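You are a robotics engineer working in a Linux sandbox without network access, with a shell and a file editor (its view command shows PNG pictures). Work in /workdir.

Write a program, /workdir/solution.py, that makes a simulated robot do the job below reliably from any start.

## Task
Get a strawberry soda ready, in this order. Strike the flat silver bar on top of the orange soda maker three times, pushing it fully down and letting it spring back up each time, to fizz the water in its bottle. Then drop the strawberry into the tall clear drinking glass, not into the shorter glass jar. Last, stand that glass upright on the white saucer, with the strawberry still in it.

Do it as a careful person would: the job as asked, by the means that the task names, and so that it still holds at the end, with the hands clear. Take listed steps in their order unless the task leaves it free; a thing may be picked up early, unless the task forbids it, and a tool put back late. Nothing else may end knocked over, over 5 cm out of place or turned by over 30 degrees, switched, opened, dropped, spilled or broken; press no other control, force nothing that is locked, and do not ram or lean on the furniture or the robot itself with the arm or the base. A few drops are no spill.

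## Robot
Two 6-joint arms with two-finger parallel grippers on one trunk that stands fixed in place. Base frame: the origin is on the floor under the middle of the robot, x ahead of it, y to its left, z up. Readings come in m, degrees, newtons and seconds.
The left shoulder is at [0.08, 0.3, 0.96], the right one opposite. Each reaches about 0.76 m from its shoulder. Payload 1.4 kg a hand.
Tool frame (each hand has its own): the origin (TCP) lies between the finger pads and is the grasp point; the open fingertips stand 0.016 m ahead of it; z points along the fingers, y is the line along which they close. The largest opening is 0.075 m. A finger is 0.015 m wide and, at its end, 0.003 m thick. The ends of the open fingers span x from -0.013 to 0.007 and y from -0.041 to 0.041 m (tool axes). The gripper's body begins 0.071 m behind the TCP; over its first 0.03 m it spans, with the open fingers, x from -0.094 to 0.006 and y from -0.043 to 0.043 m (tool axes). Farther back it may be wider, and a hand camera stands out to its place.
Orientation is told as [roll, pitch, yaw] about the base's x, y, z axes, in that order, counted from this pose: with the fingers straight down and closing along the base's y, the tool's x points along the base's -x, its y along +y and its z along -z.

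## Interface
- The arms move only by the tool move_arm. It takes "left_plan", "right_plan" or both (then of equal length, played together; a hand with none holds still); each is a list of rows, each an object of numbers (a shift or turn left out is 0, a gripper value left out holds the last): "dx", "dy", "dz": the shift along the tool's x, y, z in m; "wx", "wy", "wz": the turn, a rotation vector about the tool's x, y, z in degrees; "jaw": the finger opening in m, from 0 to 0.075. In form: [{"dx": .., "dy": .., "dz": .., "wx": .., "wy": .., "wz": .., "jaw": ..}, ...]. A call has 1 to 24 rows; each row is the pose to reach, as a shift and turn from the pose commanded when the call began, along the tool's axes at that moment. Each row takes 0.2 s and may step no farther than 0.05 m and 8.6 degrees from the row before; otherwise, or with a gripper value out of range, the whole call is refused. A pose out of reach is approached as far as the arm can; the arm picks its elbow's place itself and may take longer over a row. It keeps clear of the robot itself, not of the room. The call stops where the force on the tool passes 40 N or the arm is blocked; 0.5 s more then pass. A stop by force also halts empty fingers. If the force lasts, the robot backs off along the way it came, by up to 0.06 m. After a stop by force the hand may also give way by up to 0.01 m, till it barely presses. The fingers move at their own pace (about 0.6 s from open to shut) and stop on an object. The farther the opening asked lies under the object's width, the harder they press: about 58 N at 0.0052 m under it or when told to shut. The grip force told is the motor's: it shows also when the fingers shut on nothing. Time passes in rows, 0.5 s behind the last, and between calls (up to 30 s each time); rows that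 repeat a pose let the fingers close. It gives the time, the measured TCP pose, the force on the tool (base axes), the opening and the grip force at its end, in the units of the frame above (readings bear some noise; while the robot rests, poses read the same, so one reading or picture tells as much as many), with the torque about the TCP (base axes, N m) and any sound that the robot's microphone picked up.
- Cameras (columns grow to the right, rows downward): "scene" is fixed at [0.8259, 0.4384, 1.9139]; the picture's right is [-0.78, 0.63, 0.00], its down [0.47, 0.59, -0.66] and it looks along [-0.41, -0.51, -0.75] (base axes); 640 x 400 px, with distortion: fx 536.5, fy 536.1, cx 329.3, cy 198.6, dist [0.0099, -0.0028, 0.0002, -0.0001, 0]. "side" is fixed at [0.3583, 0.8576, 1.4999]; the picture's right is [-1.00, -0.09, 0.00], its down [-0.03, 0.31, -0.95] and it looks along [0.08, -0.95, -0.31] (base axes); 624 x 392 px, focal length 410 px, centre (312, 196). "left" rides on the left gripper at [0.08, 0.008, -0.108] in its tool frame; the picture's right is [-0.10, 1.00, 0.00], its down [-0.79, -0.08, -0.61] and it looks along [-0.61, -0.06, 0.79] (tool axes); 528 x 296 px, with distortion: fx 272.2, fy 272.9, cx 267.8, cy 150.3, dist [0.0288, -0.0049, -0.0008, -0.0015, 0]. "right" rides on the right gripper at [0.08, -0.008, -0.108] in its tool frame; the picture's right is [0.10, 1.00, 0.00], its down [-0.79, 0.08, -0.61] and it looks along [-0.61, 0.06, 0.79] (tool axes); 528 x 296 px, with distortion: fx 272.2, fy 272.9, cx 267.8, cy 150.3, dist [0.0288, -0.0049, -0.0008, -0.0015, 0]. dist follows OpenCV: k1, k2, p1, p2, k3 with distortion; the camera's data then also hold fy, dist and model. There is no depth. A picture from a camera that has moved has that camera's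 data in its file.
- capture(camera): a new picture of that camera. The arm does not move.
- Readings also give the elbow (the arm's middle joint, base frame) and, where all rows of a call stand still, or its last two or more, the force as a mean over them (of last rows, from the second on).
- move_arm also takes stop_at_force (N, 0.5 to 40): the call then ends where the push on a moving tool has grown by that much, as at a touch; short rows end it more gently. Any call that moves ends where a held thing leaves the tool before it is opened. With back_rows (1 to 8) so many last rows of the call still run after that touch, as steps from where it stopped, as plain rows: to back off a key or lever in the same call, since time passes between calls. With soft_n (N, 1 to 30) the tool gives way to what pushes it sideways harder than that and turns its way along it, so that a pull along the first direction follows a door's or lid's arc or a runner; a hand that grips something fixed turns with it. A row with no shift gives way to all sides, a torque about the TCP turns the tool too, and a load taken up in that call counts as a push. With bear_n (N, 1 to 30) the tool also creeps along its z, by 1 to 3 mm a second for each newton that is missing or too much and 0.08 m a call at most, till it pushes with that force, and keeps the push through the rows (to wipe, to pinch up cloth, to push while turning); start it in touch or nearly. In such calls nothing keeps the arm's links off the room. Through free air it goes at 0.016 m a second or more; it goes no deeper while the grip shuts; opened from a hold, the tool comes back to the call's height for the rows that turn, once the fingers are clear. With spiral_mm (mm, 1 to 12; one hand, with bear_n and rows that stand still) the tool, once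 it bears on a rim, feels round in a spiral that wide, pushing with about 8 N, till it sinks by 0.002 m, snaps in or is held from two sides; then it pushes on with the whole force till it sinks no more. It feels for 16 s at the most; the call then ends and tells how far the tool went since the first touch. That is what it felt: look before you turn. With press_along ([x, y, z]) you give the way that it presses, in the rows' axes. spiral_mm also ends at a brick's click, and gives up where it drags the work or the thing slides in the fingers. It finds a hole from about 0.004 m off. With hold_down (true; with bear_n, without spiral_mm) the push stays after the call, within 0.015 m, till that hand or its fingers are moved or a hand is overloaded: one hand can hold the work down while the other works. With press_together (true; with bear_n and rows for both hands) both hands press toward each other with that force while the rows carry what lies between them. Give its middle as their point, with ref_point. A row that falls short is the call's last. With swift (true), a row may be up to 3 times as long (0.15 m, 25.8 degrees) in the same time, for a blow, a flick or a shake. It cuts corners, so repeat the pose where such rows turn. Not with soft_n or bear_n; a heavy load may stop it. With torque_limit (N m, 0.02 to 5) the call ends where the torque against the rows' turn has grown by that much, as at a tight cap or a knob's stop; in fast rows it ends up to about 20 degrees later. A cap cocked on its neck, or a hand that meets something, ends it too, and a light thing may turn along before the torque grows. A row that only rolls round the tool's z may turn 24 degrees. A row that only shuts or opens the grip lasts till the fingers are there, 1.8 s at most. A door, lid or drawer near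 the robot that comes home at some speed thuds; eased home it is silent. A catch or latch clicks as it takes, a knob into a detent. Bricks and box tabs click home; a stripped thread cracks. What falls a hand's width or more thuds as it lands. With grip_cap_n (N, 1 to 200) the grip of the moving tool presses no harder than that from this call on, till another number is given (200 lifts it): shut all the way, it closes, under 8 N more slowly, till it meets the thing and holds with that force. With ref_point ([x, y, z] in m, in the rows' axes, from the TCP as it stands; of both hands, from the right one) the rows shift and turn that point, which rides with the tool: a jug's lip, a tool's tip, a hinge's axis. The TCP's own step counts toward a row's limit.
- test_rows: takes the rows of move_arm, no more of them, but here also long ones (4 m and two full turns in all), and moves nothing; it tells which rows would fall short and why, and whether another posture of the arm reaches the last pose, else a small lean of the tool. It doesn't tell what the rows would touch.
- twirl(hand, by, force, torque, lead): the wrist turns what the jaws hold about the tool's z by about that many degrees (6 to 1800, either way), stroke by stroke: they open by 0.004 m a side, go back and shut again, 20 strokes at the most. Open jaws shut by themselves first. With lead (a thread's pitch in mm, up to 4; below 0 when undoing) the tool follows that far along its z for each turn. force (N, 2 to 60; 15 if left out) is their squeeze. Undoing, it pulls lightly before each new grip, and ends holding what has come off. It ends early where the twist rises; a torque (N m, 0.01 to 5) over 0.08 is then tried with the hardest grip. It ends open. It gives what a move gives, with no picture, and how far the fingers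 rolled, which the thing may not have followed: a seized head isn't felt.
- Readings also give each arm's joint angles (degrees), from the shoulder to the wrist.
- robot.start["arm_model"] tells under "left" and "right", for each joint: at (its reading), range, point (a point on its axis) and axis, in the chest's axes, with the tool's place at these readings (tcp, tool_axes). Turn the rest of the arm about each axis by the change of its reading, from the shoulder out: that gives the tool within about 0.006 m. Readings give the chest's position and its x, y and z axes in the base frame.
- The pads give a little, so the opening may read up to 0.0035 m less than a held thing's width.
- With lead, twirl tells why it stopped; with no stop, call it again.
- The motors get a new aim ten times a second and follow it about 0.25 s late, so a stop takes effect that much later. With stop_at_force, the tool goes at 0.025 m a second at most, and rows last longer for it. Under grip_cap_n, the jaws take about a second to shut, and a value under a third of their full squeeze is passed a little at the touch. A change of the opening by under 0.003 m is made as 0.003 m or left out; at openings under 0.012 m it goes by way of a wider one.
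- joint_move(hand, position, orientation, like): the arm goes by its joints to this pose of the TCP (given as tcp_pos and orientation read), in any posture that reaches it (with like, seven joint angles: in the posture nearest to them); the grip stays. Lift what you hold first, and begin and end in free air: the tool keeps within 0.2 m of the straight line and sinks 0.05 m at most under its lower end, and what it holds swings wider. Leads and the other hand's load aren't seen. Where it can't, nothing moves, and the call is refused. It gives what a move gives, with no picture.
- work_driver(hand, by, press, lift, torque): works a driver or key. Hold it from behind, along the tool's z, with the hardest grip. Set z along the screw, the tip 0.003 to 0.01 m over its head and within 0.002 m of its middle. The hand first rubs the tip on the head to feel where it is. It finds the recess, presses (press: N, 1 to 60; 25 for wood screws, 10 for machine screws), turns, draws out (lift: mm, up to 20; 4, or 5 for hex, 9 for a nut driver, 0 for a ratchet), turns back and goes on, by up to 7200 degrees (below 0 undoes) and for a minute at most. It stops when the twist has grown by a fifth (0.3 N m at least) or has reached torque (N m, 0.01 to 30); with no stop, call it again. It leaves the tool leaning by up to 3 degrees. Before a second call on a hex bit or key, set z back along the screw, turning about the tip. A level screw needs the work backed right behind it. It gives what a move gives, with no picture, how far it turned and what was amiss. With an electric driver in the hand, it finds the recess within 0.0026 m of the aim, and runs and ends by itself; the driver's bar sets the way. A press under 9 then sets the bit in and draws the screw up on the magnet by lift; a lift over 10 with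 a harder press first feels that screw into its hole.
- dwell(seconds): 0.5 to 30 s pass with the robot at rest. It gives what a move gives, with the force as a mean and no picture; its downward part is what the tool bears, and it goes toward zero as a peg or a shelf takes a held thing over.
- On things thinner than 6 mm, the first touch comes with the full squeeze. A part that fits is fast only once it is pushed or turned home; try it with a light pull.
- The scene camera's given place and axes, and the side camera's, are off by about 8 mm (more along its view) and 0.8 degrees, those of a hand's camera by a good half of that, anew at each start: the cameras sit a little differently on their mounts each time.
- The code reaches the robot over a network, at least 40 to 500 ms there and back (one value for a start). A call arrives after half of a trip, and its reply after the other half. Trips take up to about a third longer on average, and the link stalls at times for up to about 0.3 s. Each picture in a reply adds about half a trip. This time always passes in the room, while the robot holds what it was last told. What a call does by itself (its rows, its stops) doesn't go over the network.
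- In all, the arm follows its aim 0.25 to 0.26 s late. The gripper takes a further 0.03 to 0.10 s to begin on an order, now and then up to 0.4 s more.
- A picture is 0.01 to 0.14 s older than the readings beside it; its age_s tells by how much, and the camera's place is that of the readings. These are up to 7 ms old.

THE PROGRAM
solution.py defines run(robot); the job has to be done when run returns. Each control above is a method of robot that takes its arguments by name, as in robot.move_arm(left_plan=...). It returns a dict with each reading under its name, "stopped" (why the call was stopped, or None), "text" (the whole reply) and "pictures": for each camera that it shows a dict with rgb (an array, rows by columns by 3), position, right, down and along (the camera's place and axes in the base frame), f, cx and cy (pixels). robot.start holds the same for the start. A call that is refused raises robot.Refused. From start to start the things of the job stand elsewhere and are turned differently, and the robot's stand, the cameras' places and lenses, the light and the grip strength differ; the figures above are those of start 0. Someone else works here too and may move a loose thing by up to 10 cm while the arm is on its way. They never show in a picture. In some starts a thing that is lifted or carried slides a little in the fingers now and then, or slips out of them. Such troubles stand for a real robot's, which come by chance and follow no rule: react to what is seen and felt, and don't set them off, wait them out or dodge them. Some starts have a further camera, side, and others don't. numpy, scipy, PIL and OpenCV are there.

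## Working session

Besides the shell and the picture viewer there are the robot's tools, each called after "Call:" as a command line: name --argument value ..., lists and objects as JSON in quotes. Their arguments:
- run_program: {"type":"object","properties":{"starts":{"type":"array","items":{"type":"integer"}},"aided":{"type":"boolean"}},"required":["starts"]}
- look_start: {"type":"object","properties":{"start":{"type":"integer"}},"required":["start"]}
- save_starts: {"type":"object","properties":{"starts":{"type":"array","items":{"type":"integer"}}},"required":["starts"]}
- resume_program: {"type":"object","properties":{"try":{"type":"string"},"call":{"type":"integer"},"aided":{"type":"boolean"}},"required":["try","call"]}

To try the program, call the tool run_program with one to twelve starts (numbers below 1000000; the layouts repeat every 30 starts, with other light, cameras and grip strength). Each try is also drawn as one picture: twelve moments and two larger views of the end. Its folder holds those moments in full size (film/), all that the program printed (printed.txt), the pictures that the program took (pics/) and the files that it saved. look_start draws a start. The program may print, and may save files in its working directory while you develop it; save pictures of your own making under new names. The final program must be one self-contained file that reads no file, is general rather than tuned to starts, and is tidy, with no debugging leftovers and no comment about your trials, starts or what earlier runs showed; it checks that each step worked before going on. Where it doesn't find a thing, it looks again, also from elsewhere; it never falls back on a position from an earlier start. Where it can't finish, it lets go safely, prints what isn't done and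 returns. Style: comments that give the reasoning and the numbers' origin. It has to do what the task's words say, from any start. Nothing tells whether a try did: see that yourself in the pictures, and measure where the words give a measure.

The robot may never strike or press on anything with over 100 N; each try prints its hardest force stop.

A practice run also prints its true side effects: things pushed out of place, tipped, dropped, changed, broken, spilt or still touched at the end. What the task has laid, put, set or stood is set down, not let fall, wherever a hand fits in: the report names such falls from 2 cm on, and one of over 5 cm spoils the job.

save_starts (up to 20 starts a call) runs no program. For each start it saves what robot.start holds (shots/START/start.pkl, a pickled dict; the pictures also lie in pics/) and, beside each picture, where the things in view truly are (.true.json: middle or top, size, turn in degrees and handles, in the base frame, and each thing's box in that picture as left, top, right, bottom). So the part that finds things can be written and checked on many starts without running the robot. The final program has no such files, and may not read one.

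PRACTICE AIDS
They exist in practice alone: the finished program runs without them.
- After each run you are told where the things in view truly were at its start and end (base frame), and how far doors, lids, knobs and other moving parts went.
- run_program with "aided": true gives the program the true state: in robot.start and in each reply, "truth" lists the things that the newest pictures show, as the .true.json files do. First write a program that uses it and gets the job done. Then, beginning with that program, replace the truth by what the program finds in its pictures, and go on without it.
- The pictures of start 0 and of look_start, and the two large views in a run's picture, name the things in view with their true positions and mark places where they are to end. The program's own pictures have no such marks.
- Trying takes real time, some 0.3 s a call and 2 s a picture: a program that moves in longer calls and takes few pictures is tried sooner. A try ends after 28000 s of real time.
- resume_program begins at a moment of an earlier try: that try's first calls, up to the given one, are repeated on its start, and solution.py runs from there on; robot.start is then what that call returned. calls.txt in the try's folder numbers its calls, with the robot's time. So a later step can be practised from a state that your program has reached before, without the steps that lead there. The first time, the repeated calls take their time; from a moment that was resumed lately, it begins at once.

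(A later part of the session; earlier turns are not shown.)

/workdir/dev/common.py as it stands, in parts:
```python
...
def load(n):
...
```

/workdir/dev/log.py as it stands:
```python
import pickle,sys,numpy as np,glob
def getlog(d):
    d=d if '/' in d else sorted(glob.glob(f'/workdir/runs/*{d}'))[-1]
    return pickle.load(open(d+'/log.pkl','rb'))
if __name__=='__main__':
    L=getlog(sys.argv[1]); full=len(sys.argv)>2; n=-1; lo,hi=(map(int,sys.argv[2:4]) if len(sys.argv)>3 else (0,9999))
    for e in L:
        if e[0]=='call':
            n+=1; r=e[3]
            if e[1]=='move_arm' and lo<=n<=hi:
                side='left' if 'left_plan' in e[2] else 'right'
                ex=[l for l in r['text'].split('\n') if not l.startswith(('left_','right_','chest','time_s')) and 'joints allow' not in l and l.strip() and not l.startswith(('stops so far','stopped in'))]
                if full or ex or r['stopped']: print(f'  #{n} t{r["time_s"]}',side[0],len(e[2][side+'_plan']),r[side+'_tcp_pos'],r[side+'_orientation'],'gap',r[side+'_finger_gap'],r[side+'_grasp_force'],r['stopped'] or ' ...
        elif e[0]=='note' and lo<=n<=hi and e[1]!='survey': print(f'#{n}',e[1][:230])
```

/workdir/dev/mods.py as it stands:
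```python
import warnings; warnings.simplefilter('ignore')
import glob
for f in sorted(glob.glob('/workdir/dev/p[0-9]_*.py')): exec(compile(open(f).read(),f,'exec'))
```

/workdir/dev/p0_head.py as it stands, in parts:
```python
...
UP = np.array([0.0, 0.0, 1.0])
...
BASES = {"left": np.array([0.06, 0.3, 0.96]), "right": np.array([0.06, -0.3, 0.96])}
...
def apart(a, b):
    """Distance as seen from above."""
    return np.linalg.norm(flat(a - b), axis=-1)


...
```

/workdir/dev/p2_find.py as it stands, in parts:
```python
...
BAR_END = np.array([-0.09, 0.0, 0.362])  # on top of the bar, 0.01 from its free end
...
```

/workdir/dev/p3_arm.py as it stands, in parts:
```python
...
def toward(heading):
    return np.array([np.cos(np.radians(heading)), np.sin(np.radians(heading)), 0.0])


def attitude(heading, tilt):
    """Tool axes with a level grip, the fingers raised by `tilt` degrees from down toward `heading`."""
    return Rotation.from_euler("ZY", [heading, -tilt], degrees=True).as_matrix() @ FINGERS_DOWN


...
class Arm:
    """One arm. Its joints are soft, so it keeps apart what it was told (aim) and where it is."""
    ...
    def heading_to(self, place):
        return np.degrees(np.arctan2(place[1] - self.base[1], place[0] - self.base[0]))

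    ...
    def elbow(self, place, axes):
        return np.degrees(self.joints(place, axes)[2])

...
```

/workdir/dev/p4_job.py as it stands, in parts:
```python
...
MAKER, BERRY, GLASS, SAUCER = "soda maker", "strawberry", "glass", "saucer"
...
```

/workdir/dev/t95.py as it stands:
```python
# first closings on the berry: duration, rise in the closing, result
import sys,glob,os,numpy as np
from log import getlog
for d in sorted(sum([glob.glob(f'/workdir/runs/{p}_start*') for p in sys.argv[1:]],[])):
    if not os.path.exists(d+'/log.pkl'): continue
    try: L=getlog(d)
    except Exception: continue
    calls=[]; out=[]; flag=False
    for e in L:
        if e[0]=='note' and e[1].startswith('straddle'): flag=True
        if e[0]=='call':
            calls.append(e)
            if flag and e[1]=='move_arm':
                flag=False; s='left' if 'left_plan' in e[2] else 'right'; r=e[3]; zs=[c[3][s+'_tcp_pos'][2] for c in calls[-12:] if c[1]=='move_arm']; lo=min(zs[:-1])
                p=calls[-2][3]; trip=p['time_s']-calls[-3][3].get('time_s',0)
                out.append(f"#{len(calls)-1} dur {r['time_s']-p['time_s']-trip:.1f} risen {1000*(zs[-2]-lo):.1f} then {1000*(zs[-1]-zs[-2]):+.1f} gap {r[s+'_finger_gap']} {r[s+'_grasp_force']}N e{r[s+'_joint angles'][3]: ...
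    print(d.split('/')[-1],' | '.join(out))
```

```bash
cd /workdir/dev && python3 log.py 108_start52 2>/dev/null | grep -E "soda maker|SETBACK" | cut -c1-200 | head -20; python3 t80.py 108; python3 t90.py 108 | tail -12; python3 t95.py 108; python3 summ.py 108 | cut -c1-250
```

```text
#26 leads {soda maker: [[0.7329, 0.0226, 0.89]], glass: [[0.3877, -0.1382, 0.89], [0.6557, -0.4186, 0.89], [0.716, 0.2675, 0.89]], saucer: [[0.5112, 0.1118, 0.89], [0.671, -0.4466, 0.89], [0.6439, -0.
#33 soda maker [[[0.7500, 0.0050, 0.9160], 0.7300, 1.0000]] true [0.716, 0.02, 1.245]
#49 soda maker [[[0.7540, 0.0060, 0.9180], 0.7300, 1.0000]] true [0.716, 0.02, 1.245]
#51 soda maker [[[0.7540, 0.0050, 0.9160], 0.6600, 1.0000]] true [0.716, 0.02, 1.245]
#51 SETBACK the bar is out of reach
#56 soda maker [[[0.7490, 0.0070, 0.9160], 0.7300, 1.0000]] true [0.716, 0.02, 1.245]
#58 soda maker [[[0.7540, 0.0020, 0.9170], 0.6600, 1.0000]] true [0.716, 0.02, 1.245]
#58 SETBACK the bar is out of reach
#63 soda maker [[[0.7480, 0.0080, 0.9160], 0.7300, 1.0000]] true [0.716, 0.02, 1.245]
#65 soda maker [[[0.7580, 0.0050, 0.9180], 0.6500, 1.0000]] true [0.716, 0.02, 1.245]
#65 SETBACK the bar is out of reach
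#70 soda maker [[[0.7490, 0.0060, 0.9160], 0.7300, 1.0000]] true [0.716, 0.02, 1.245]
#72 soda maker [[[0.7530, 0.0020, 0.9160], 0.6600, 1.0000]] true [0.716, 0.02, 1.245]
#72 SETBACK the bar is out of reach
#77 soda maker [[[0.7480, 0.0070, 0.9160], 0.7300, 1.0000]] true [0.716, 0.02, 1.245]
#79 soda maker [[[0.7530, 0.0030, 0.9180], 0.6500, 1.0000]] true [0.716, 0.02, 1.245]
#79 SETBACK the bar is out of reach
#84 soda maker [[[0.7490, 0.0070, 0.9160], 0.7300, 1.0000]] true [0.716, 0.02, 1.245]
#86 soda maker [[[0.7520, 0.0010, 0.9150], 0.6500, 1.0000]] true [0.716, 0.02, 1.245]
#86 SETBACK the bar is out of reach
108_start25 B dn130 sag-4 lag103/104 dt16 e65 Fz1 L1.6
108_start26 B dn130 sag-4 lag98/99 dt16 e63 Fz1 L1.4
108_start33 - dn130 sag-6 lag83/85 dt13 e66 Fz8 L7.3 | - dn130 sag-3 lag88/90 dt14 e66 Fz8 L7.3 | - dn130 sag-6 lag83/85 dt13 e66 Fz10 L7.3
108_start36 B dn130 sag-6 lag102/103 dt17 e67 Fz1 L1.4
108_start38 - dn130 sag-6 lag88/90 dt14 e68 Fz9 L7.3 | - dn130 sag2 lag87/89 dt14 e68 Fz6 L7.3 | - dn130 sag2 lag75/76 dt11 e66 Fz8 L7.3 | - dn13 sag-75 lag87/89 dt13 e70 Fz8 L7.3
108_start41 - dn130 sag-4 lag83/85 dt13 e67 Fz6 L7.3 | - dn130 sag-10 lag87/89 dt14 e65 Fz10 L7.3 | - dn130 sag-3 lag83/85 dt13 e66 Fz8 L7.3
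108_start66 B dn130 sag-7 lag101/102 dt17 e66 Fz0 L1.3
108_start25 l x0.78 yaw-90 L1.6 top-est    11 top-true  -14 est-true  -25 dx   14 dy    0 lean [ 3.  -1.2] sc 0.75 tiltlook 69 prevs [np.float64(3.9), np.float64(5.0), np.float64(4.9)]
108_start26 l x0.73 yaw-90 L1.4 top-est     7 top-true  -19 est-true  -27 dx   26 dy    1 lean [ 2.9 -5.6] sc 0.61 tiltlook 70 prevs [np.float64(3.7), np.float64(4.1), np.float64(3.9)]
108_start33 l x0.78 yaw-90 L7.3 top-est     3 top-true   17 est-true   15 dx   11 dy   -3 lean [-1.4  0.7] sc 0.74 tiltlook 80 prevs [np.float64(-1.0), np.float64(-1.5)]
108_start36 l x0.78 yaw-90 L1.4 top-est    10 top-true  -19 est-true  -29 dx   12 dy    4 lean [3.1 0.4] sc 0.71 tiltlook 64 prevs [np.float64(5.3), np.float64(5.6), np.float64(5.7)]
108_start38 l x0.78 yaw-90 L7.3 top-est     9 top-true   13 est-true    4 dx    5 dy   -4 lean [-1.5 -3.6] sc 0.77 tiltlook 75 prevs [np.float64(-0.2), np.float64(-0.8), np.float64(-0.7)]
108_start41 l x0.73 yaw-90 L7.3 top-est     4 top-true    7 est-true    4 dx    9 dy   -2 lean [-0.2  0.5] sc 0.67 tiltlook 75 prevs [np.float64(0.1), np.float64(0.6)]
108_start66 l x0.78 yaw-90 L1.3 top-est    10 top-true  -18 est-true  -28 dx   12 dy    3 lean [ 2.3 -0.7] sc 0.74 tiltlook 69 prevs [np.float64(4.3), np.float64(5.2)]
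7 [ 0.00772827 -0.01231222 -0.00458394  1.14718272] [0.00307957 0.01748773 0.01523438 1.95973633]
[[ 1.   -0.77 -0.68  0.66]
 [-0.77  1.    0.99 -0.97]
 [-0.68  0.99  1.   -0.98]
 [ 0.66 -0.97 -0.98  1.  ]]
108_start25 #91 dur 1.4 risen 1.2 then +0.4 gap 0.0248 4.4N e63
108_start26 #109 dur 1.3 risen 2.0 then +0.7 gap 0.0249 4.3N e73
108_start33 #79 dur 1.4 risen 2.7 then +0.9 gap 0.0253 0.0N e93 | #114 dur 0.9 risen 1.8 then +0.1 gap 0.0306 0.0N e92
108_start36 #97 dur 1.3 risen 1.0 then +0.1 gap 0.025 3.9N e98
108_start38 #112 dur 1.4 risen 0.9 then -0.6 gap 0.0248 4.6N e65
108_start41 #95 dur 1.4 risen 2.1 then +1.0 gap 0.0249 5.0N e68
108_start52 
108_start66 #89 dur 1.3 risen 0.9 then +0.9 gap 0.0252 3.3N e98
108_start25 167 calls; lever 1.6 7.3 1.5 7.3 1.3 | final [0, -6, 49] nudged [] 
    #56 STOP the arm was blocked (hand on something outside); #61 STOP the arm was blocked (hand on something outside); #66 STOP the arm was blocked (hand on something outside); #91 strawberry gap 0.0255 0.0248 4.4000; #133 glass gap 0.0643; #165 on 
108_start26 183 calls; lever 1.4 0.8 1.2 | final [-1, 4, 48] nudged [(146, [2, 4, 2])] 
    #60 STOP the arm was blocked (hand on something outside); #63 STOP the arm was blocked (hand on something outside); #65 STOP the arm was blocked; #66 STOP the arm was blocked; #66 SETBACK stopped in row 3 (left hand): the arm was ; #78 STOP the a
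108_start33 193 calls; lever 7.3 7.3 7.3 | final [-1, -1, 48] nudged [] 
    #79 strawberry gap 0.0255 0.0253 0.0000; #81 strawberry gap 0.0245 0.0242 0.0000; #83 strawberry gap 0.0234 0.0231 0.0000; #85 strawberry gap 0.0223 0.0222 0.1000; #87 strawberry gap 0.0214 0.0211 0.0000; #89 strawberry gap 0.0203 0.0205 0.4000; 
108_start36 263 calls; lever 1.4 1.7 1.3 | final [2, 6, 49] nudged [(144, [-8, 5, 3])] 
    #55 STOP the arm was blocked (hand on something outside); #58 STOP the arm was blocked (hand on something outside); #60 STOP the arm was blocked (hand on something outside); #97 strawberry gap 0.0255 0.0250 3.9000; #142 glass gap 0.0651; #174 on 
108_start38 187 calls; lever 7.3 7.3 7.3 7.3 | final [4, 1, 50] nudged [] 
    #79 SETBACK the strawberry isn't where it was; #112 strawberry gap 0.0255 0.0248 4.6000; #154 glass gap 0.0680; #185 on saucer? 0.0047 cpu 52
108_start41 174 calls; lever 7.3 7.3 7.3 | final [1, 4, 49] nudged [] 
    #95 strawberry gap 0.0255 0.0249 5.0000; #131 glass gap 0.0636; #172 on saucer? 0.0043 cpu 58
108_start52 129 calls; lever  | final [-130, -238, 43] nudged [] 
    #51 SETBACK the bar is out of reach; #58 SETBACK the bar is out of reach; #65 SETBACK the bar is out of reach; #72 SETBACK the bar is out of reach; #79 SETBACK the bar is out of reach; #86 SETBACK the bar is out of reach; #92 SETBACK the bar is o
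108_start66 210 calls; lever 1.3 0.4 1.7 | final [1, 6, 49] nudged [(131, [-7, 5, 1])] 
    #51 STOP the arm was blocked (hand on something outside); #54 STOP the arm was blocked (hand on something outside); #56 STOP the arm was blocked (hand on something outside); #89 strawberry gap 0.0255 0.0252 3.3000; #129 glass gap 0.0642; #140 SET
```

```bash
cd /workdir/dev && cat log.py | head -40; python3 log.py 108_start26 52 90 | cut -c1-260
```

```text
import pickle,sys,numpy as np,glob
def getlog(d):
    d=d if '/' in d else sorted(glob.glob(f'/workdir/runs/*{d}'))[-1]
    return pickle.load(open(d+'/log.pkl','rb'))
if __name__=='__main__':
    L=getlog(sys.argv[1]); full=len(sys.argv)>2; n=-1; lo,hi=(map(int,sys.argv[2:4]) if len(sys.argv)>3 else (0,9999))
    for e in L:
        if e[0]=='call':
            n+=1; r=e[3]
            if e[1]=='move_arm' and lo<=n<=hi:
                side='left' if 'left_plan' in e[2] else 'right'
                ex=[l for l in r['text'].split('\n') if not l.startswith(('left_','right_','chest','time_s')) and 'joints allow' not in l and l.strip() and not l.startswith(('stops so far','stopped in'))]
                if full or ex or r['stopped']: print(f'  #{n} t{r["time_s"]}',side[0],len(e[2][side+'_plan']),r[side+'_tcp_pos'],r[side+'_orientation'],'gap',r[side+'_finger_gap'],r[side+'_grasp_force'],r['stopped'] or '',[x[:150] for x in ex] or '')
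        elif e[0]=='note' and lo<=n<=hi and e[1]!='survey': print(f'#{n}',e[1][:230])
  #52 t103.7 l 6 [0.4181, 0.1358, 1.1623] [0.2, -49.2, -20.6] gap 0.0751 0.1  
#53 soda maker [[[0.7380, 0.0540, 0.8460], 0.7100, 1.0000]] true [0.716, 0.02, 1.245]
  #54 t106.3 l 5 [0.5672, 0.0567, 1.1922] [-0.6, -69.6, -25.0] gap 0.0499 0.1  
#55 soda maker [[[0.7380, 0.0600, 0.8610], 0.6100, 1.0000]] true [0.716, 0.02, 1.245]
#55 beyond 0.0080
  #56 t109.3 l 7 [0.596, 0.0524, 1.2831] [-179.9, -68.9, 154.6] gap 0.02 0.0  
  #57 t110.5 l 2 [0.6307, 0.0368, 1.2628] [-179.9, -70.0, 154.6] gap 0.02 0.1  
  #58 t111.4 l 1 [0.6304, 0.0371, 1.2679] [-180.0, -69.7, 154.7] gap 0.02 0.1  
  #59 t112.7 l 3 [0.6725, 0.018, 1.2784] [-180.0, -70.0, 154.7] gap 0.02 0.0  
#59 up [-0.0008, 0.0008, 0.0051] lever -0.0000
  #60 t114.5 l 3 [0.6684, 0.0185, 1.2418] [179.9, -65.7, 154.3] gap 0.02 0.5 stopped in row 3 (left hand): the arm was blocked (hand on something outside); the commanded pose is now the measured one ['heard: click']
#60 strike 110.0000 [-0.0049, 0.0013, -0.0315] lever 1.4000
  #61 t115.6 l 2 [0.6811, 0.0147, 1.2687] [-179.5, -74.4, 154.0] gap 0.02 0.1  
  #62 t116.5 l 1 [0.6757, 0.0149, 1.2836] [-179.4, -73.7, 153.8] gap 0.02 0.1  
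#62 up [0.0024, -0.0023, 0.0018] lever -0.0000
  #63 t118.3 l 3 [0.655, 0.0256, 1.2708] [-180.0, -64.2, 154.7] gap 0.02 0.8 stopped in row 3 (left hand): the arm was blocked (hand on something outside); the commanded pose is now the measured one ['heard: click']
#63 strike 110.0000 [-0.0183, 0.0084, -0.011] lever 0.8000
  #64 t119.6 l 2 [0.6811, 0.0134, 1.2873] [-179.6, -72.6, 154.3] gap 0.02 0.0  ['left hand out of reach, approached as far as the arm can: row 2 (row 2: the arm is stretched; short by 0.01 m and 1.0 degrees)']
  #65 t121.0 l 2 [0.6855, 0.0117, 1.271] [-179.5, -75.4, 154.2] gap 0.02 0.1 stopped in row 2 (left hand): the arm was blocked; the commanded pose is now the measured one ['left hand out of reach, approached as far as the arm can: row 1 (row 1: the arm is stre
  #66 t122.8 l 3 [0.5934, 0.0549, 1.3045] [-179.8, -69.3, 154.6] gap 0.02 0.0 stopped in row 3 (left hand): the arm was blocked; the commanded pose is now the measured one 
#66 SETBACK stopped in row 3 (left hand): the arm was blocked; the commanded pose is now the measured one
  #67 t126.3 l 14 [0.2913, 0.1931, 1.1141] [-0.2, -23.7, -24.6] gap 0.02 0.1  
  #68 t127.2 l 1 [0.2915, 0.1951, 1.1135] [0.1, -23.5, -24.3] gap 0.02 0.1  
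  #69 t129.3 l 6 [0.4229, 0.1415, 1.1802] [0.3, -48.0, -19.8] gap 0.0751 0.0  
#70 soda maker [[[0.7360, 0.0520, 0.8440], 0.7100, 1.0000]] true [0.716, 0.02, 1.245]
  #71 t132.1 l 5 [0.5715, 0.0555, 1.1843] [0.0, -67.7, -24.9] gap 0.0499 0.1  
#73 soda maker [[[0.7380, 0.0510, 0.8620], 0.6200, 1.0000]] true [0.716, 0.02, 1.245]
#73 beyond 0.0080
  #74 t137.0 l 8 [0.6008, 0.0433, 1.2744] [-179.8, -66.3, 154.4] gap 0.02 0.0  
  #75 t138.1 l 2 [0.628, 0.0332, 1.2654] [180.0, -66.9, 154.6] gap 0.02 0.1  
  #76 t139.1 l 1 [0.6277, 0.0338, 1.2715] [179.9, -66.5, 154.7] gap 0.02 0.1  
  #77 t140.4 l 3 [0.6718, 0.0116, 1.2765] [180.0, -66.3, 154.6] gap 0.02 0.2  
#77 up [-0.0007, -0.0005, 0.0026] lever -0.0000
  #78 t142.3 l 3 [0.668, 0.0175, 1.2429] [-179.9, -61.7, 154.8] gap 0.02 0.5 stopped in row 3 (left hand): the arm was blocked (hand on something outside); the commanded pose is now the measured one ['heard: click']
#78 strike 115.0000 [-0.0045, 0.0054, -0.031] lever 1.2000
  #79 t143.4 l 2 [0.6799, 0.011, 1.2715] [-179.8, -69.0, 154.5] gap 0.02 0.0  
  #80 t144.3 l 1 [0.677, 0.0112, 1.2795] [-179.7, -68.8, 154.5] gap 0.02 0.2  
  #81 t145.7 l 3 [0.6036, 0.0437, 1.2821] [-179.6, -68.5, 154.2] gap 0.02 0.1  
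  #82 t149.2 l 14 [0.2918, 0.1919, 1.113] [0.3, -23.4, -25.6] gap 0.02 0.1  
  #83 t151.6 l 8 [0.2633, 0.4404, 1.1158] [1.5, -24.5, 35.0] gap 0.02 0.1  
  #84 t154.1 r 9 [0.36, -0.2475, 1.0554] [-0.4, -15.0, 9.8] gap 0.0751 0.1  
#85 glass [[[0.4400, -0.2330, 0.8960], 0.7000, 1.0000], [[0.5810, -0.2800, 0.9160], 0.2700, 0.5500]] true [0.436, -0.24, 0.945]
  #86 t157.7 r 8 [0.3661, -0.0355, 1.0568] [0.1, -20.2, 40.4] gap 0.0751 0.1  
#87 strawberry [[[0.4400, 0.0210, 0.8970], 0.7800, 1.0000]] true [0.441, 0.008, 0.905]
#87 berry plan right [40.1832, 25.0000] 40.1832
  #88 t159.4 r 3 [0.4181, 0.0048, 1.0557] [-0.3, -30.0, 40.6] gap 0.049 0.1  
  #89 t161.0 r 4 [0.4203, 0.006, 0.9697] [0.0, -25.7, 40.4] gap 0.049 0.0  
#90 strawberry [[[0.4450, 0.0170, 0.8930], 0.7500, 1.0000]] true [0.441, 0.008, 0.905]
```

```bash
cd /workdir/dev && python3 log.py 108_start33 62 122 | cut -c1-230
```

```text
  #62 t118.8 l 14 [0.308, 0.2488, 1.1107] [0.0, -25.3, -11.8] gap 0.02 0.0  
  #63 t119.8 l 1 [0.2987, 0.22, 1.1102] [-0.1, -25.1, -18.4] gap 0.02 0.1  
  #64 t121.9 l 7 [0.473, 0.1614, 1.0569] [0.1, -25.5, -18.4] gap 0.0748 0.1  
#65 glass [[[0.5800, 0.1260, 0.8980], 0.6400, 0.8900], [[0.5790, 0.1260, 0.8980], 0.6400, 0.8900]] true [0.574, 0.131, 0.945]
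  #66 t124.9 l 4 [0.3688, 0.1786, 1.0525] [0.1, -14.8, -21.6] gap 0.0748 0.1  
#67 strawberry [[[0.4360, 0.1490, 0.8950], 0.7900, 1.0000]] true [0.434, 0.155, 0.905]
#67 berry plan left [-21.9315, 20.0000] -21.9315
  #68 t126.9 l 2 [0.4183, 0.1585, 1.056] [0.0, -20.0, -21.7] gap 0.0488 0.1  
  #69 t128.4 l 4 [0.4218, 0.1568, 0.9593] [0.0, -19.5, -21.6] gap 0.0488 0.1  
#70 strawberry [[[0.4340, 0.1500, 0.8950], 0.7800, 1.0000]] true [0.434, 0.155, 0.905]
  #71 t130.0 l 2 [0.4215, 0.1556, 0.9412] [0.0, -19.7, -21.7] gap 0.0488 0.1  
#72 strawberry [[[0.4340, 0.1500, 0.8930], 0.7700, 1.0000]] true [0.434, 0.155, 0.905]
  #73 t131.4 l 1 [0.4301, 0.1509, 0.9316] [0.0, -20.6, -21.8] gap 0.0488 0.1  
  #74 t132.4 l 1 [0.4309, 0.1506, 0.9256] [0.0, -20.6, -21.8] gap 0.0488 0.0  
#74 lowest [0.0002, -0.0011, 0.0122] -0.0090
  #75 t133.4 l 1 [0.4306, 0.1506, 0.9256] [0.0, -20.5, -21.8] gap 0.0488 0.1  
  #76 t134.3 l 1 [0.4306, 0.1511, 0.9256] [0.0, -20.4, -21.8] gap 0.0488 0.1  
  #77 t135.3 l 1 [0.4292, 0.1518, 0.9256] [0.0, -20.1, -21.8] gap 0.0488 0.0  
  #78 t136.3 l 1 [0.4301, 0.151, 0.9283] [0.0, -20.3, -21.8] gap 0.0488 0.1  
#78 straddle [-0.0006, -0.0007, 0.0149]
  #79 t138.7 l 1 [0.4298, 0.1513, 0.9292] [0.0, -20.1, -21.8] gap 0.0253 0.0  
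#79 strawberry gap 0.0255 0.0253 0.0000
  #80 t140.0 l 1 [0.4298, 0.1514, 0.9293] [0.0, -20.1, -21.8] gap 0.0493 0.1  
  #81 t142.3 l 1 [0.4298, 0.1514, 0.9293] [0.0, -20.1, -21.8] gap 0.0242 0.0  
#81 strawberry gap 0.0245 0.0242 0.0000
  #82 t143.5 l 1 [0.4298, 0.1513, 0.9293] [0.0, -20.1, -21.8] gap 0.0482 0.1  
  #83 t145.8 l 1 [0.4298, 0.1513, 0.9293] [0.0, -20.1, -21.8] gap 0.0231 0.0  
#83 strawberry gap 0.0234 0.0231 0.0000
  #84 t147.0 l 1 [0.4298, 0.1513, 0.9293] [0.0, -20.1, -21.8] gap 0.0473 0.1  
  #85 t149.4 l 1 [0.4298, 0.1511, 0.9292] [0.0, -20.1, -21.9] gap 0.0222 0.1  
#85 strawberry gap 0.0223 0.0222 0.1000
  #86 t150.7 l 1 [0.4298, 0.1512, 0.9292] [0.0, -20.1, -21.9] gap 0.0493 0.1  
  #87 t153.3 l 1 [0.4299, 0.1512, 0.9292] [0.0, -20.1, -21.9] gap 0.0211 0.0  
#87 strawberry gap 0.0214 0.0211 0.0000
  #88 t154.4 l 1 [0.4299, 0.1512, 0.9292] [0.0, -20.1, -21.9] gap 0.0482 0.1  
  #89 t157.0 l 1 [0.4299, 0.1512, 0.9292] [0.1, -20.1, -21.9] gap 0.0205 0.4  
#89 strawberry gap 0.0203 0.0205 0.4000
  #90 t158.2 l 1 [0.4299, 0.1512, 0.9292] [0.1, -20.1, -21.9] gap 0.0464 0.1  
  #91 t160.8 l 1 [0.43, 0.1512, 0.9296] [0.1, -20.1, -21.9] gap 0.0189 2.8  
#91 strawberry gap 0.0198 0.0189 2.8000
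  #92 t162.2 l 3 [0.4291, 0.1514, 0.9534] [0.1, -19.4, -21.9] gap 0.0185 0.1  
#92 SETBACK the strawberry slipped out of the fingers
  #93 t163.5 l 1 [0.4297, 0.1514, 0.9546] [0.0, -19.5, -21.8] gap 0.0495 0.0  
  #94 t164.7 l 2 [0.4221, 0.1558, 0.9798] [0.0, -19.0, -21.7] gap 0.0495 0.1  
  #95 t166.1 l 3 [0.4209, 0.1559, 1.0563] [0.1, -19.1, -21.9] gap 0.0495 0.1  
  #96 t167.2 l 2 [0.47, 0.1611, 1.057] [0.1, -24.7, -18.8] gap 0.075 0.1  
#97 glass [[[0.5800, 0.1260, 0.8980], 0.6400, 0.8900], [[0.5800, 0.1260, 0.8980], 0.6400, 0.9000]] true [0.574, 0.131, 0.945]
  #98 t170.2 l 4 [0.3638, 0.1781, 1.053] [0.1, -14.9, -21.9] gap 0.075 0.0  
#99 strawberry [[[0.4360, 0.1480, 0.8950], 0.7800, 1.0000]] true [0.434, 0.154, 0.905]
#99 berry plan left [-67.0312, 20.0000] -21.6621
  #100 t173.4 l 9 [0.4296, 0.1639, 1.0563] [0.7, -24.9, -66.9] gap 0.0484 0.0  
  #101 t175.0 l 4 [0.4312, 0.163, 0.9645] [0.0, -20.3, -67.0] gap 0.0484 0.1  
#102 strawberry [[[0.4350, 0.1510, 0.8950], 0.7700, 1.0000]] true [0.434, 0.154, 0.905]
  #103 t176.6 l 2 [0.4298, 0.1624, 0.9406] [0.0, -20.3, -67.1] gap 0.0484 0.0  
#104 strawberry [[[0.4340, 0.1510, 0.8950], 0.7700, 1.0000]] true [0.434, 0.154, 0.905]
  #105 t178.0 l 1 [0.434, 0.1556, 0.9292] [0.2, -20.5, -67.3] gap 0.0484 0.1  
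  #106 t178.9 l 1 [0.4328, 0.1552, 0.9253] [0.1, -20.4, -67.3] gap 0.0484 0.1  
  #107 t179.9 l 1 [0.4325, 0.1555, 0.9213] [0.2, -20.4, -67.3] gap 0.0484 0.0  
  #108 t180.9 l 1 [0.4324, 0.1552, 0.9177] [0.2, -20.5, -67.3] gap 0.0484 0.0  
  #109 t181.8 l 1 [0.4334, 0.1548, 0.9136] [0.2, -20.5, -67.3] gap 0.0484 0.0  
  #110 t182.8 l 1 [0.4323, 0.1552, 0.9094] [0.1, -20.4, -67.2] gap 0.0484 0.1  
#110 lowest [-0.0005, 0.0003, -0.0059] -0.0038
  #111 t183.8 l 1 [0.4323, 0.1552, 0.9094] [0.1, -20.4, -67.2] gap 0.0484 0.0  
  #112 t184.9 l 1 [0.4315, 0.1558, 0.9096] [-0.1, -20.2, -67.2] gap 0.0484 0.1  
  #113 t185.8 l 1 [0.4315, 0.1554, 0.9112] [-0.1, -20.2, -67.2] gap 0.0484 0.1  
#113 straddle [-0.0013, 0.0005, -0.0041]
  #114 t187.6 l 1 [0.4317, 0.1558, 0.9113] [-0.1, -20.1, -67.2] gap 0.0306 0.0  
#114 strawberry gap 0.0297 0.0306 0.0000
  #115 t188.8 l 1 [0.4318, 0.1558, 0.9114] [-0.1, -20.1, -67.1] gap 0.0484 0.1  
  #116 t190.7 l 1 [0.4326, 0.156, 0.9115] [0.1, -20.1, -67.2] gap 0.0295 0.1  
#116 strawberry gap 0.0297 0.0295 0.1000
  #117 t192.0 l 1 [0.4327, 0.1563, 0.9116] [0.1, -20.1, -67.1] gap 0.0475 0.1  
  #118 t193.9 l 1 [0.4327, 0.1563, 0.9113] [0.1, -20.1, -67.1] gap 0.0286 0.1  
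#118 strawberry gap 0.0287 0.0286 0.1000
  #119 t195.1 l 1 [0.4325, 0.1561, 0.9113] [0.1, -20.1, -67.2] gap 0.0464 0.1  
  #120 t197.1 l 1 [0.4325, 0.1561, 0.9112] [0.1, -20.1, -67.2] gap 0.0275 0.2  
#120 strawberry gap 0.0278 0.0275 0.2000
  #121 t198.3 l 1 [0.4326, 0.1564, 0.9112] [0.1, -20.1, -67.1] gap 0.0484 0.1  
  #122 t200.5 l 1 [0.4325, 0.156, 0.9111] [0.1, -20.1, -67.1] gap 0.0266 0.8  
#122 strawberry gap 0.0268 0.0266 0.8000
```

```bash
cd /workdir/dev && cat > t99.py <<'E'
# straddle: heights and lags on the way down
import sys,glob,os,re,numpy as np
from log import getlog
rows=[]
for d in sorted(sum([glob.glob(f'/workdir/runs/{p}_start*') for p in sys.argv[1:]],[])):
    if not os.path.exists(d+'/log.pkl'): continue
    try: L=getlog(d)
    except Exception: continue
    for i,e in enumerate(L):
        if e[0]=='note' and e[1].startswith('lowest'):
            v=[float(x) for x in re.findall(r'-?\d+\.\d+',e[1])]
            nxt=[x[1] for x in L[i:i+40] if x[0]=='note' and ('straddle' in x[1] or 'strawberry gap' in x[1])][:2]
            rows.append((v[2],v[3],d.split('/')[-1],nxt))
for r in sorted(rows,reverse=True)[:14]: print(r)
a=np.array([r[:2] for r in rows]); print(len(a),np.percentile(a[:,0],[0,10,50,90,100]),np.percentile(a[:,1],[0,10,50,90,100]))
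E
python3 t99.py 07? 08? 09? 108 06?; cat > t100.py <<'E'
from mods import *
import sys,os,pickle
from log import getlog
class R: start=pickle.load(open('/workdir/shots/0/start.pkl','rb'))
arms=[Arm(R,s) for s in BASES]
rows=[]
for d in sorted(sum([glob.glob(f'/workdir/runs/{p}_start*') for p in sys.argv[1:]],[])):
    if not os.path.exists(d+'/log.pkl'): continue
    try: L=getlog(d)
    except Exception: continue
    m=[e for e in L if e[0]=='spot' and e[1]==MAKER and e[3]]
    if len(m)<3: continue
    s=m[2][3][0]; bar=s['place']+s['axes']@BAR_END
    arm=min(arms,key=lambda a:apart(a.base,bar)); h=arm.heading_to(bar)
    rows.append([round(arm.elbow(bar+b*toward(h)+z*UP,attitude(h,t))) for b,z,t in ((0.008,0.048,110),(0.008,0.048,115),(-0.004,0.048,115),(-0.004,0.058,115),(-0.004,0.048,120))]+[d.split('/')[-1],bar.round(3).tolist()])
for r in sorted(rows)[:14]: print(r)
print(len(rows))
E
python3 t100.py 04? 05? 06? 07? 08? 09? 108
```

```text
(0.0133, -0.0084, '060_start64', ['straddle [0.0029, 0.0005, 0.015]', 'strawberry gap 0.0208'])
(0.0122, -0.009, '108_start33', ['straddle [-0.0006, -0.0007, 0.0149]', 'strawberry gap 0.0255 0.0253 0.0000'])
(0.0087, -0.008, '095_start75', ['straddle [0.0015, 0.001, 0.0096]', 'strawberry gap 0.0255 0.0250 0.0000'])
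(0.0031, -0.0111, '078_start52', ['straddle [0.001, 0.0, 0.0056]', 'strawberry gap 0.0295 0.0280 0.0000'])
(0.0023, -0.0114, '108_start38', ['straddle [0.0011, 0.0004, 0.0032]', 'strawberry gap 0.0255 0.0248 4.6000'])
(0.0011, -0.0104, '060_start69', ['straddle [-0.0001, 0.0017, 0.0033]', 'strawberry gap 0.0237'])
(0.0004, -0.0112, '078_start26', ['straddle [-0.0002, -0.0001, 0.0023]', 'strawberry gap 0.0255 0.0249 4.8000'])
(-0.0015, -0.0089, '060_start68', ['straddle [0.0008, -0.0003, 0.0001]', 'strawberry gap 0.0248'])
(-0.0018, -0.0087, '095_start70', ['straddle [-0.0025, 0.0009, -0.0004]', 'strawberry gap 0.0255 0.0253 2.9000'])
(-0.002, -0.0095, '060_start70', ['straddle [-0.0018, 0.001, -0.0001]', 'strawberry gap 0.0237'])
(-0.0021, -0.0095, '095_start71', ['straddle [0.0016, 0.0011, -0.0002]', 'strawberry gap 0.0255 0.0269 0.0000'])
(-0.0021, -0.0111, '078_start70', ['straddle [-0.0017, 0.0007, -0.0005]', 'strawberry gap 0.0255 0.0253 2.7000'])
(-0.0024, -0.0084, '095_start66', ['straddle [-0.0005, -0.0007, -0.0012]', 'strawberry gap 0.0255 0.0249 5.3000'])
(-0.0025, -0.0102, '060_start65', ['straddle [0.0012, -0.0004, -0.001]', 'strawberry gap 0.0248'])
38 [-0.0227  -0.00453 -0.00335  0.00254  0.0133 ] [-0.0115  -0.01113 -0.0088  -0.00082  0.0276 ]
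[14, 14, 36, 27, 42, '108_start52', [0.659, 0.008, 1.277]]
[14, 19, 37, 28, 43, '095_start52', [0.658, 0.009, 1.278]]
[14, 26, 39, 32, 45, '078_start52', [0.655, 0.01, 1.277]]
[34, 43, 50, 46, 55, '108_start33', [0.7, 0.167, 1.267]]
[34, 43, 51, 46, 55, '055_start33', [0.7, 0.168, 1.266]]
[34, 43, 51, 46, 55, '060_start67', [0.708, 0.163, 1.253]]
[35, 44, 51, 47, 55, '108_start38', [0.706, 0.151, 1.252]]
[38, 46, 53, 49, 57, '051_start72', [0.705, 0.17, 1.255]]
[40, 47, 54, 50, 58, '060_start38', [0.699, 0.166, 1.257]]
[41, 48, 55, 51, 59, '095_start38', [0.698, 0.165, 1.257]]
[42, 49, 56, 52, 59, '095_start41', [0.648, 0.018, 1.255]]
[42, 49, 56, 52, 59, '108_start41', [0.648, 0.018, 1.256]]
[42, 49, 56, 52, 60, '051_start61', [0.693, 0.218, 1.273]]
[42, 49, 56, 52, 60, '055_start38', [0.697, 0.166, 1.256]]
54
```

```bash
cd /workdir/dev && cat > t101.py <<'E'
# straddle: sequence of (height over goal, lag change) on the way down
import sys,glob,os,re,numpy as np
from log import getlog
from scipy.spatial.transform import Rotation as Ro
FD=np.diag([-1.,1,-1])
for d in sorted(sum([glob.glob(f'/workdir/runs/{p}_start*') for p in sys.argv[1:]],[])):
    if not os.path.exists(d+'/log.pkl'): continue
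    try: L=getlog(d)
    except Exception: continue
    for i,e in enumerate(L):
        if e[0]=='note' and e[1].startswith('lowest'):
            v=[float(x) for x in re.findall(r'-?\d+\.\d+',e[1])]
            calls=[]
            for x in L[:i][::-1]:
                if x[0]=='call':
                    if x[1]!='move_arm': break
                    calls.append(x)
            s='left' if 'left_plan' in calls[0][2] else 'right'
            z0=calls[0][3][s+'_tcp_pos'][2]; lag=v[3]; out=[]; prev=None
            for c in calls:
                z=c[3][s+'_tcp_pos'][2]
                if prev is not None: lag=lag-prev[0]+(prev[1]-z)
                a=Ro.from_euler('xyz',c[3][s+'_orientation'],degrees=True).as_matrix()@FD; row=c[2][s+'_plan'][-1]
                prev=((a@[row['dx'],row['dy'],row['dz']])[2],z)
                out.append(f"{1000*(z-z0+v[2]):.0f}/{1000*lag:.0f}")
            tz=[t for x in L[:i] if x[0]=='call' for t in x[3].get('truth',[]) if t['name']=='strawberry']
            print(d.split('/')[-1],' '.join(out[::-1]))
E
python3 t101.py 060 078 095 108
```

```text
060_start38 15/1 15/-3 10/-3 4/-0 -1/1 -4/-1 -4/-4
060_start63 11/-6 8/-7 5/-8 0/-7 -4/-7 -5/-10
060_start64 8/-3 13/-4 13/-8
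060_start65 5/7 11/4 11/0 7/0 4/-1 -1/0 -2/-3 -2/-7 -2/-10
060_start67 14/3 12/2 12/-1 2/5 -1/4 -2/1 -2/-3 -3/-6 -3/-10
060_start68 20/0 16/-4 6/2 4/7 15/4 15/3 12/1 9/1 5/0 2/-0 -1/-1 -1/-5 -2/-9
060_start69 11/-0 7/-1 2/1 1/-3 1/-7 1/-10
060_start70 11/-3 8/-3 4/-4 0/-4 -2/-6 -2/-10
078_start14 8/8 14/6 14/5 3/14 6/15 17/11 15/8 12/7 9/6 4/7 -1/8 -3/6 -3/3 -4/-1
078_start16 12/4 12/-0 7/1 3/1 -1/1 -4/-0 -4/-4 -4/-8
078_start18 5/3 11/0 11/-4 9/-5 5/-6 -1/-4 -4/-4
078_start25 13/-5 9/-5 4/-4 1/-5 -3/-5 -3/-9
078_start26 11/-2 11/-6 6/-5 0/-3 1/-7 0/-11
078_start38 10/4 10/0 6/1 2/1 -4/2 -4/-2
078_start52 10/-2 5/-1 4/-4 3/-7 3/-11
078_start52 25/4 9/6 14/3 4/9 0/8 -23/28
078_start66 12/-1 11/-5 8/-6 4/-6 0/-6 -2/-8 -3/-11
078_start70 13/-2 9/-3 5/-2 1/-3 -2/-4 -2/-7 -2/-11
078_start72 14/-1 9/-1 2/2 2/-2 -4/1
095_start38 13/3 9/2 2/5 -2/6 -4/3 -4/-0
095_start41 9/-0 9/2 6/8 13/7 6/9 -2/13 -2/9 -2/6 -3/2 -3/-2 -3/-5 -4/-9
095_start43 10/-1 7/-2 3/-3 -1/-2 -4/-3
095_start50 20/0 8/5 8/6 12/6 11/4 7/4 2/4 -2/5 -3/2 -3/-2 -4/-6 -4/-9
095_start52 9/2 8/4 12/4 10/2 6/1 -1/5 -4/4
095_start66 7/1 14/-1 14/-2 8/3 7/5 10/7 10/3 10/-1 7/-2 4/-3 2/-5 -2/-5 -2/-8
095_start70 13/-3 9/-4 4/-3 1/-4 -2/-5 -2/-9
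095_start71 8/3 13/-1 10/-1 4/1 -2/2 -2/-2 -2/-6 -2/-10
095_start73 7/1 11/0 9/-2 5/-2 1/-2 -2/-3 -6/-3
095_start74 13/1 12/-3 8/-3 5/-4 -0/-3 -2/-5 -4/-7
095_start75 6/-1 12/-3 10/-6 9/-8
108_start25 11/3 10/1 9/-2 5/-2 -1/0 -4/-1
108_start26 10/0 7/-1 4/-2 -1/-1 -3/-3 -3/-7 -3/-11
108_start33 18/-9 12/-9
108_start33 14/-4 10/-4 6/-4 2/-4 -2/-4 -6/-4
108_start36 8/-0 14/-2 14/-4 6/2 6/5 15/2 15/-2 13/-4 9/-4 7/-6 4/-7 -0/-6 -3/-8 -3/-12
108_start38 10/2 14/0 14/-1 7/4 7/7 16/3 16/-2 11/-0 9/-2 3/-0 3/-4 3/-8 2/-11
108_start41 4/8 11/5 9/3 8/0 4/0 0/-0 -3/-1 -3/-5 -3/-9
108_start66 7/-1 8/1 13/-0 12/-3 10/-5 6/-6 0/-4 -2/-5 -4/-8 -4/-11
```

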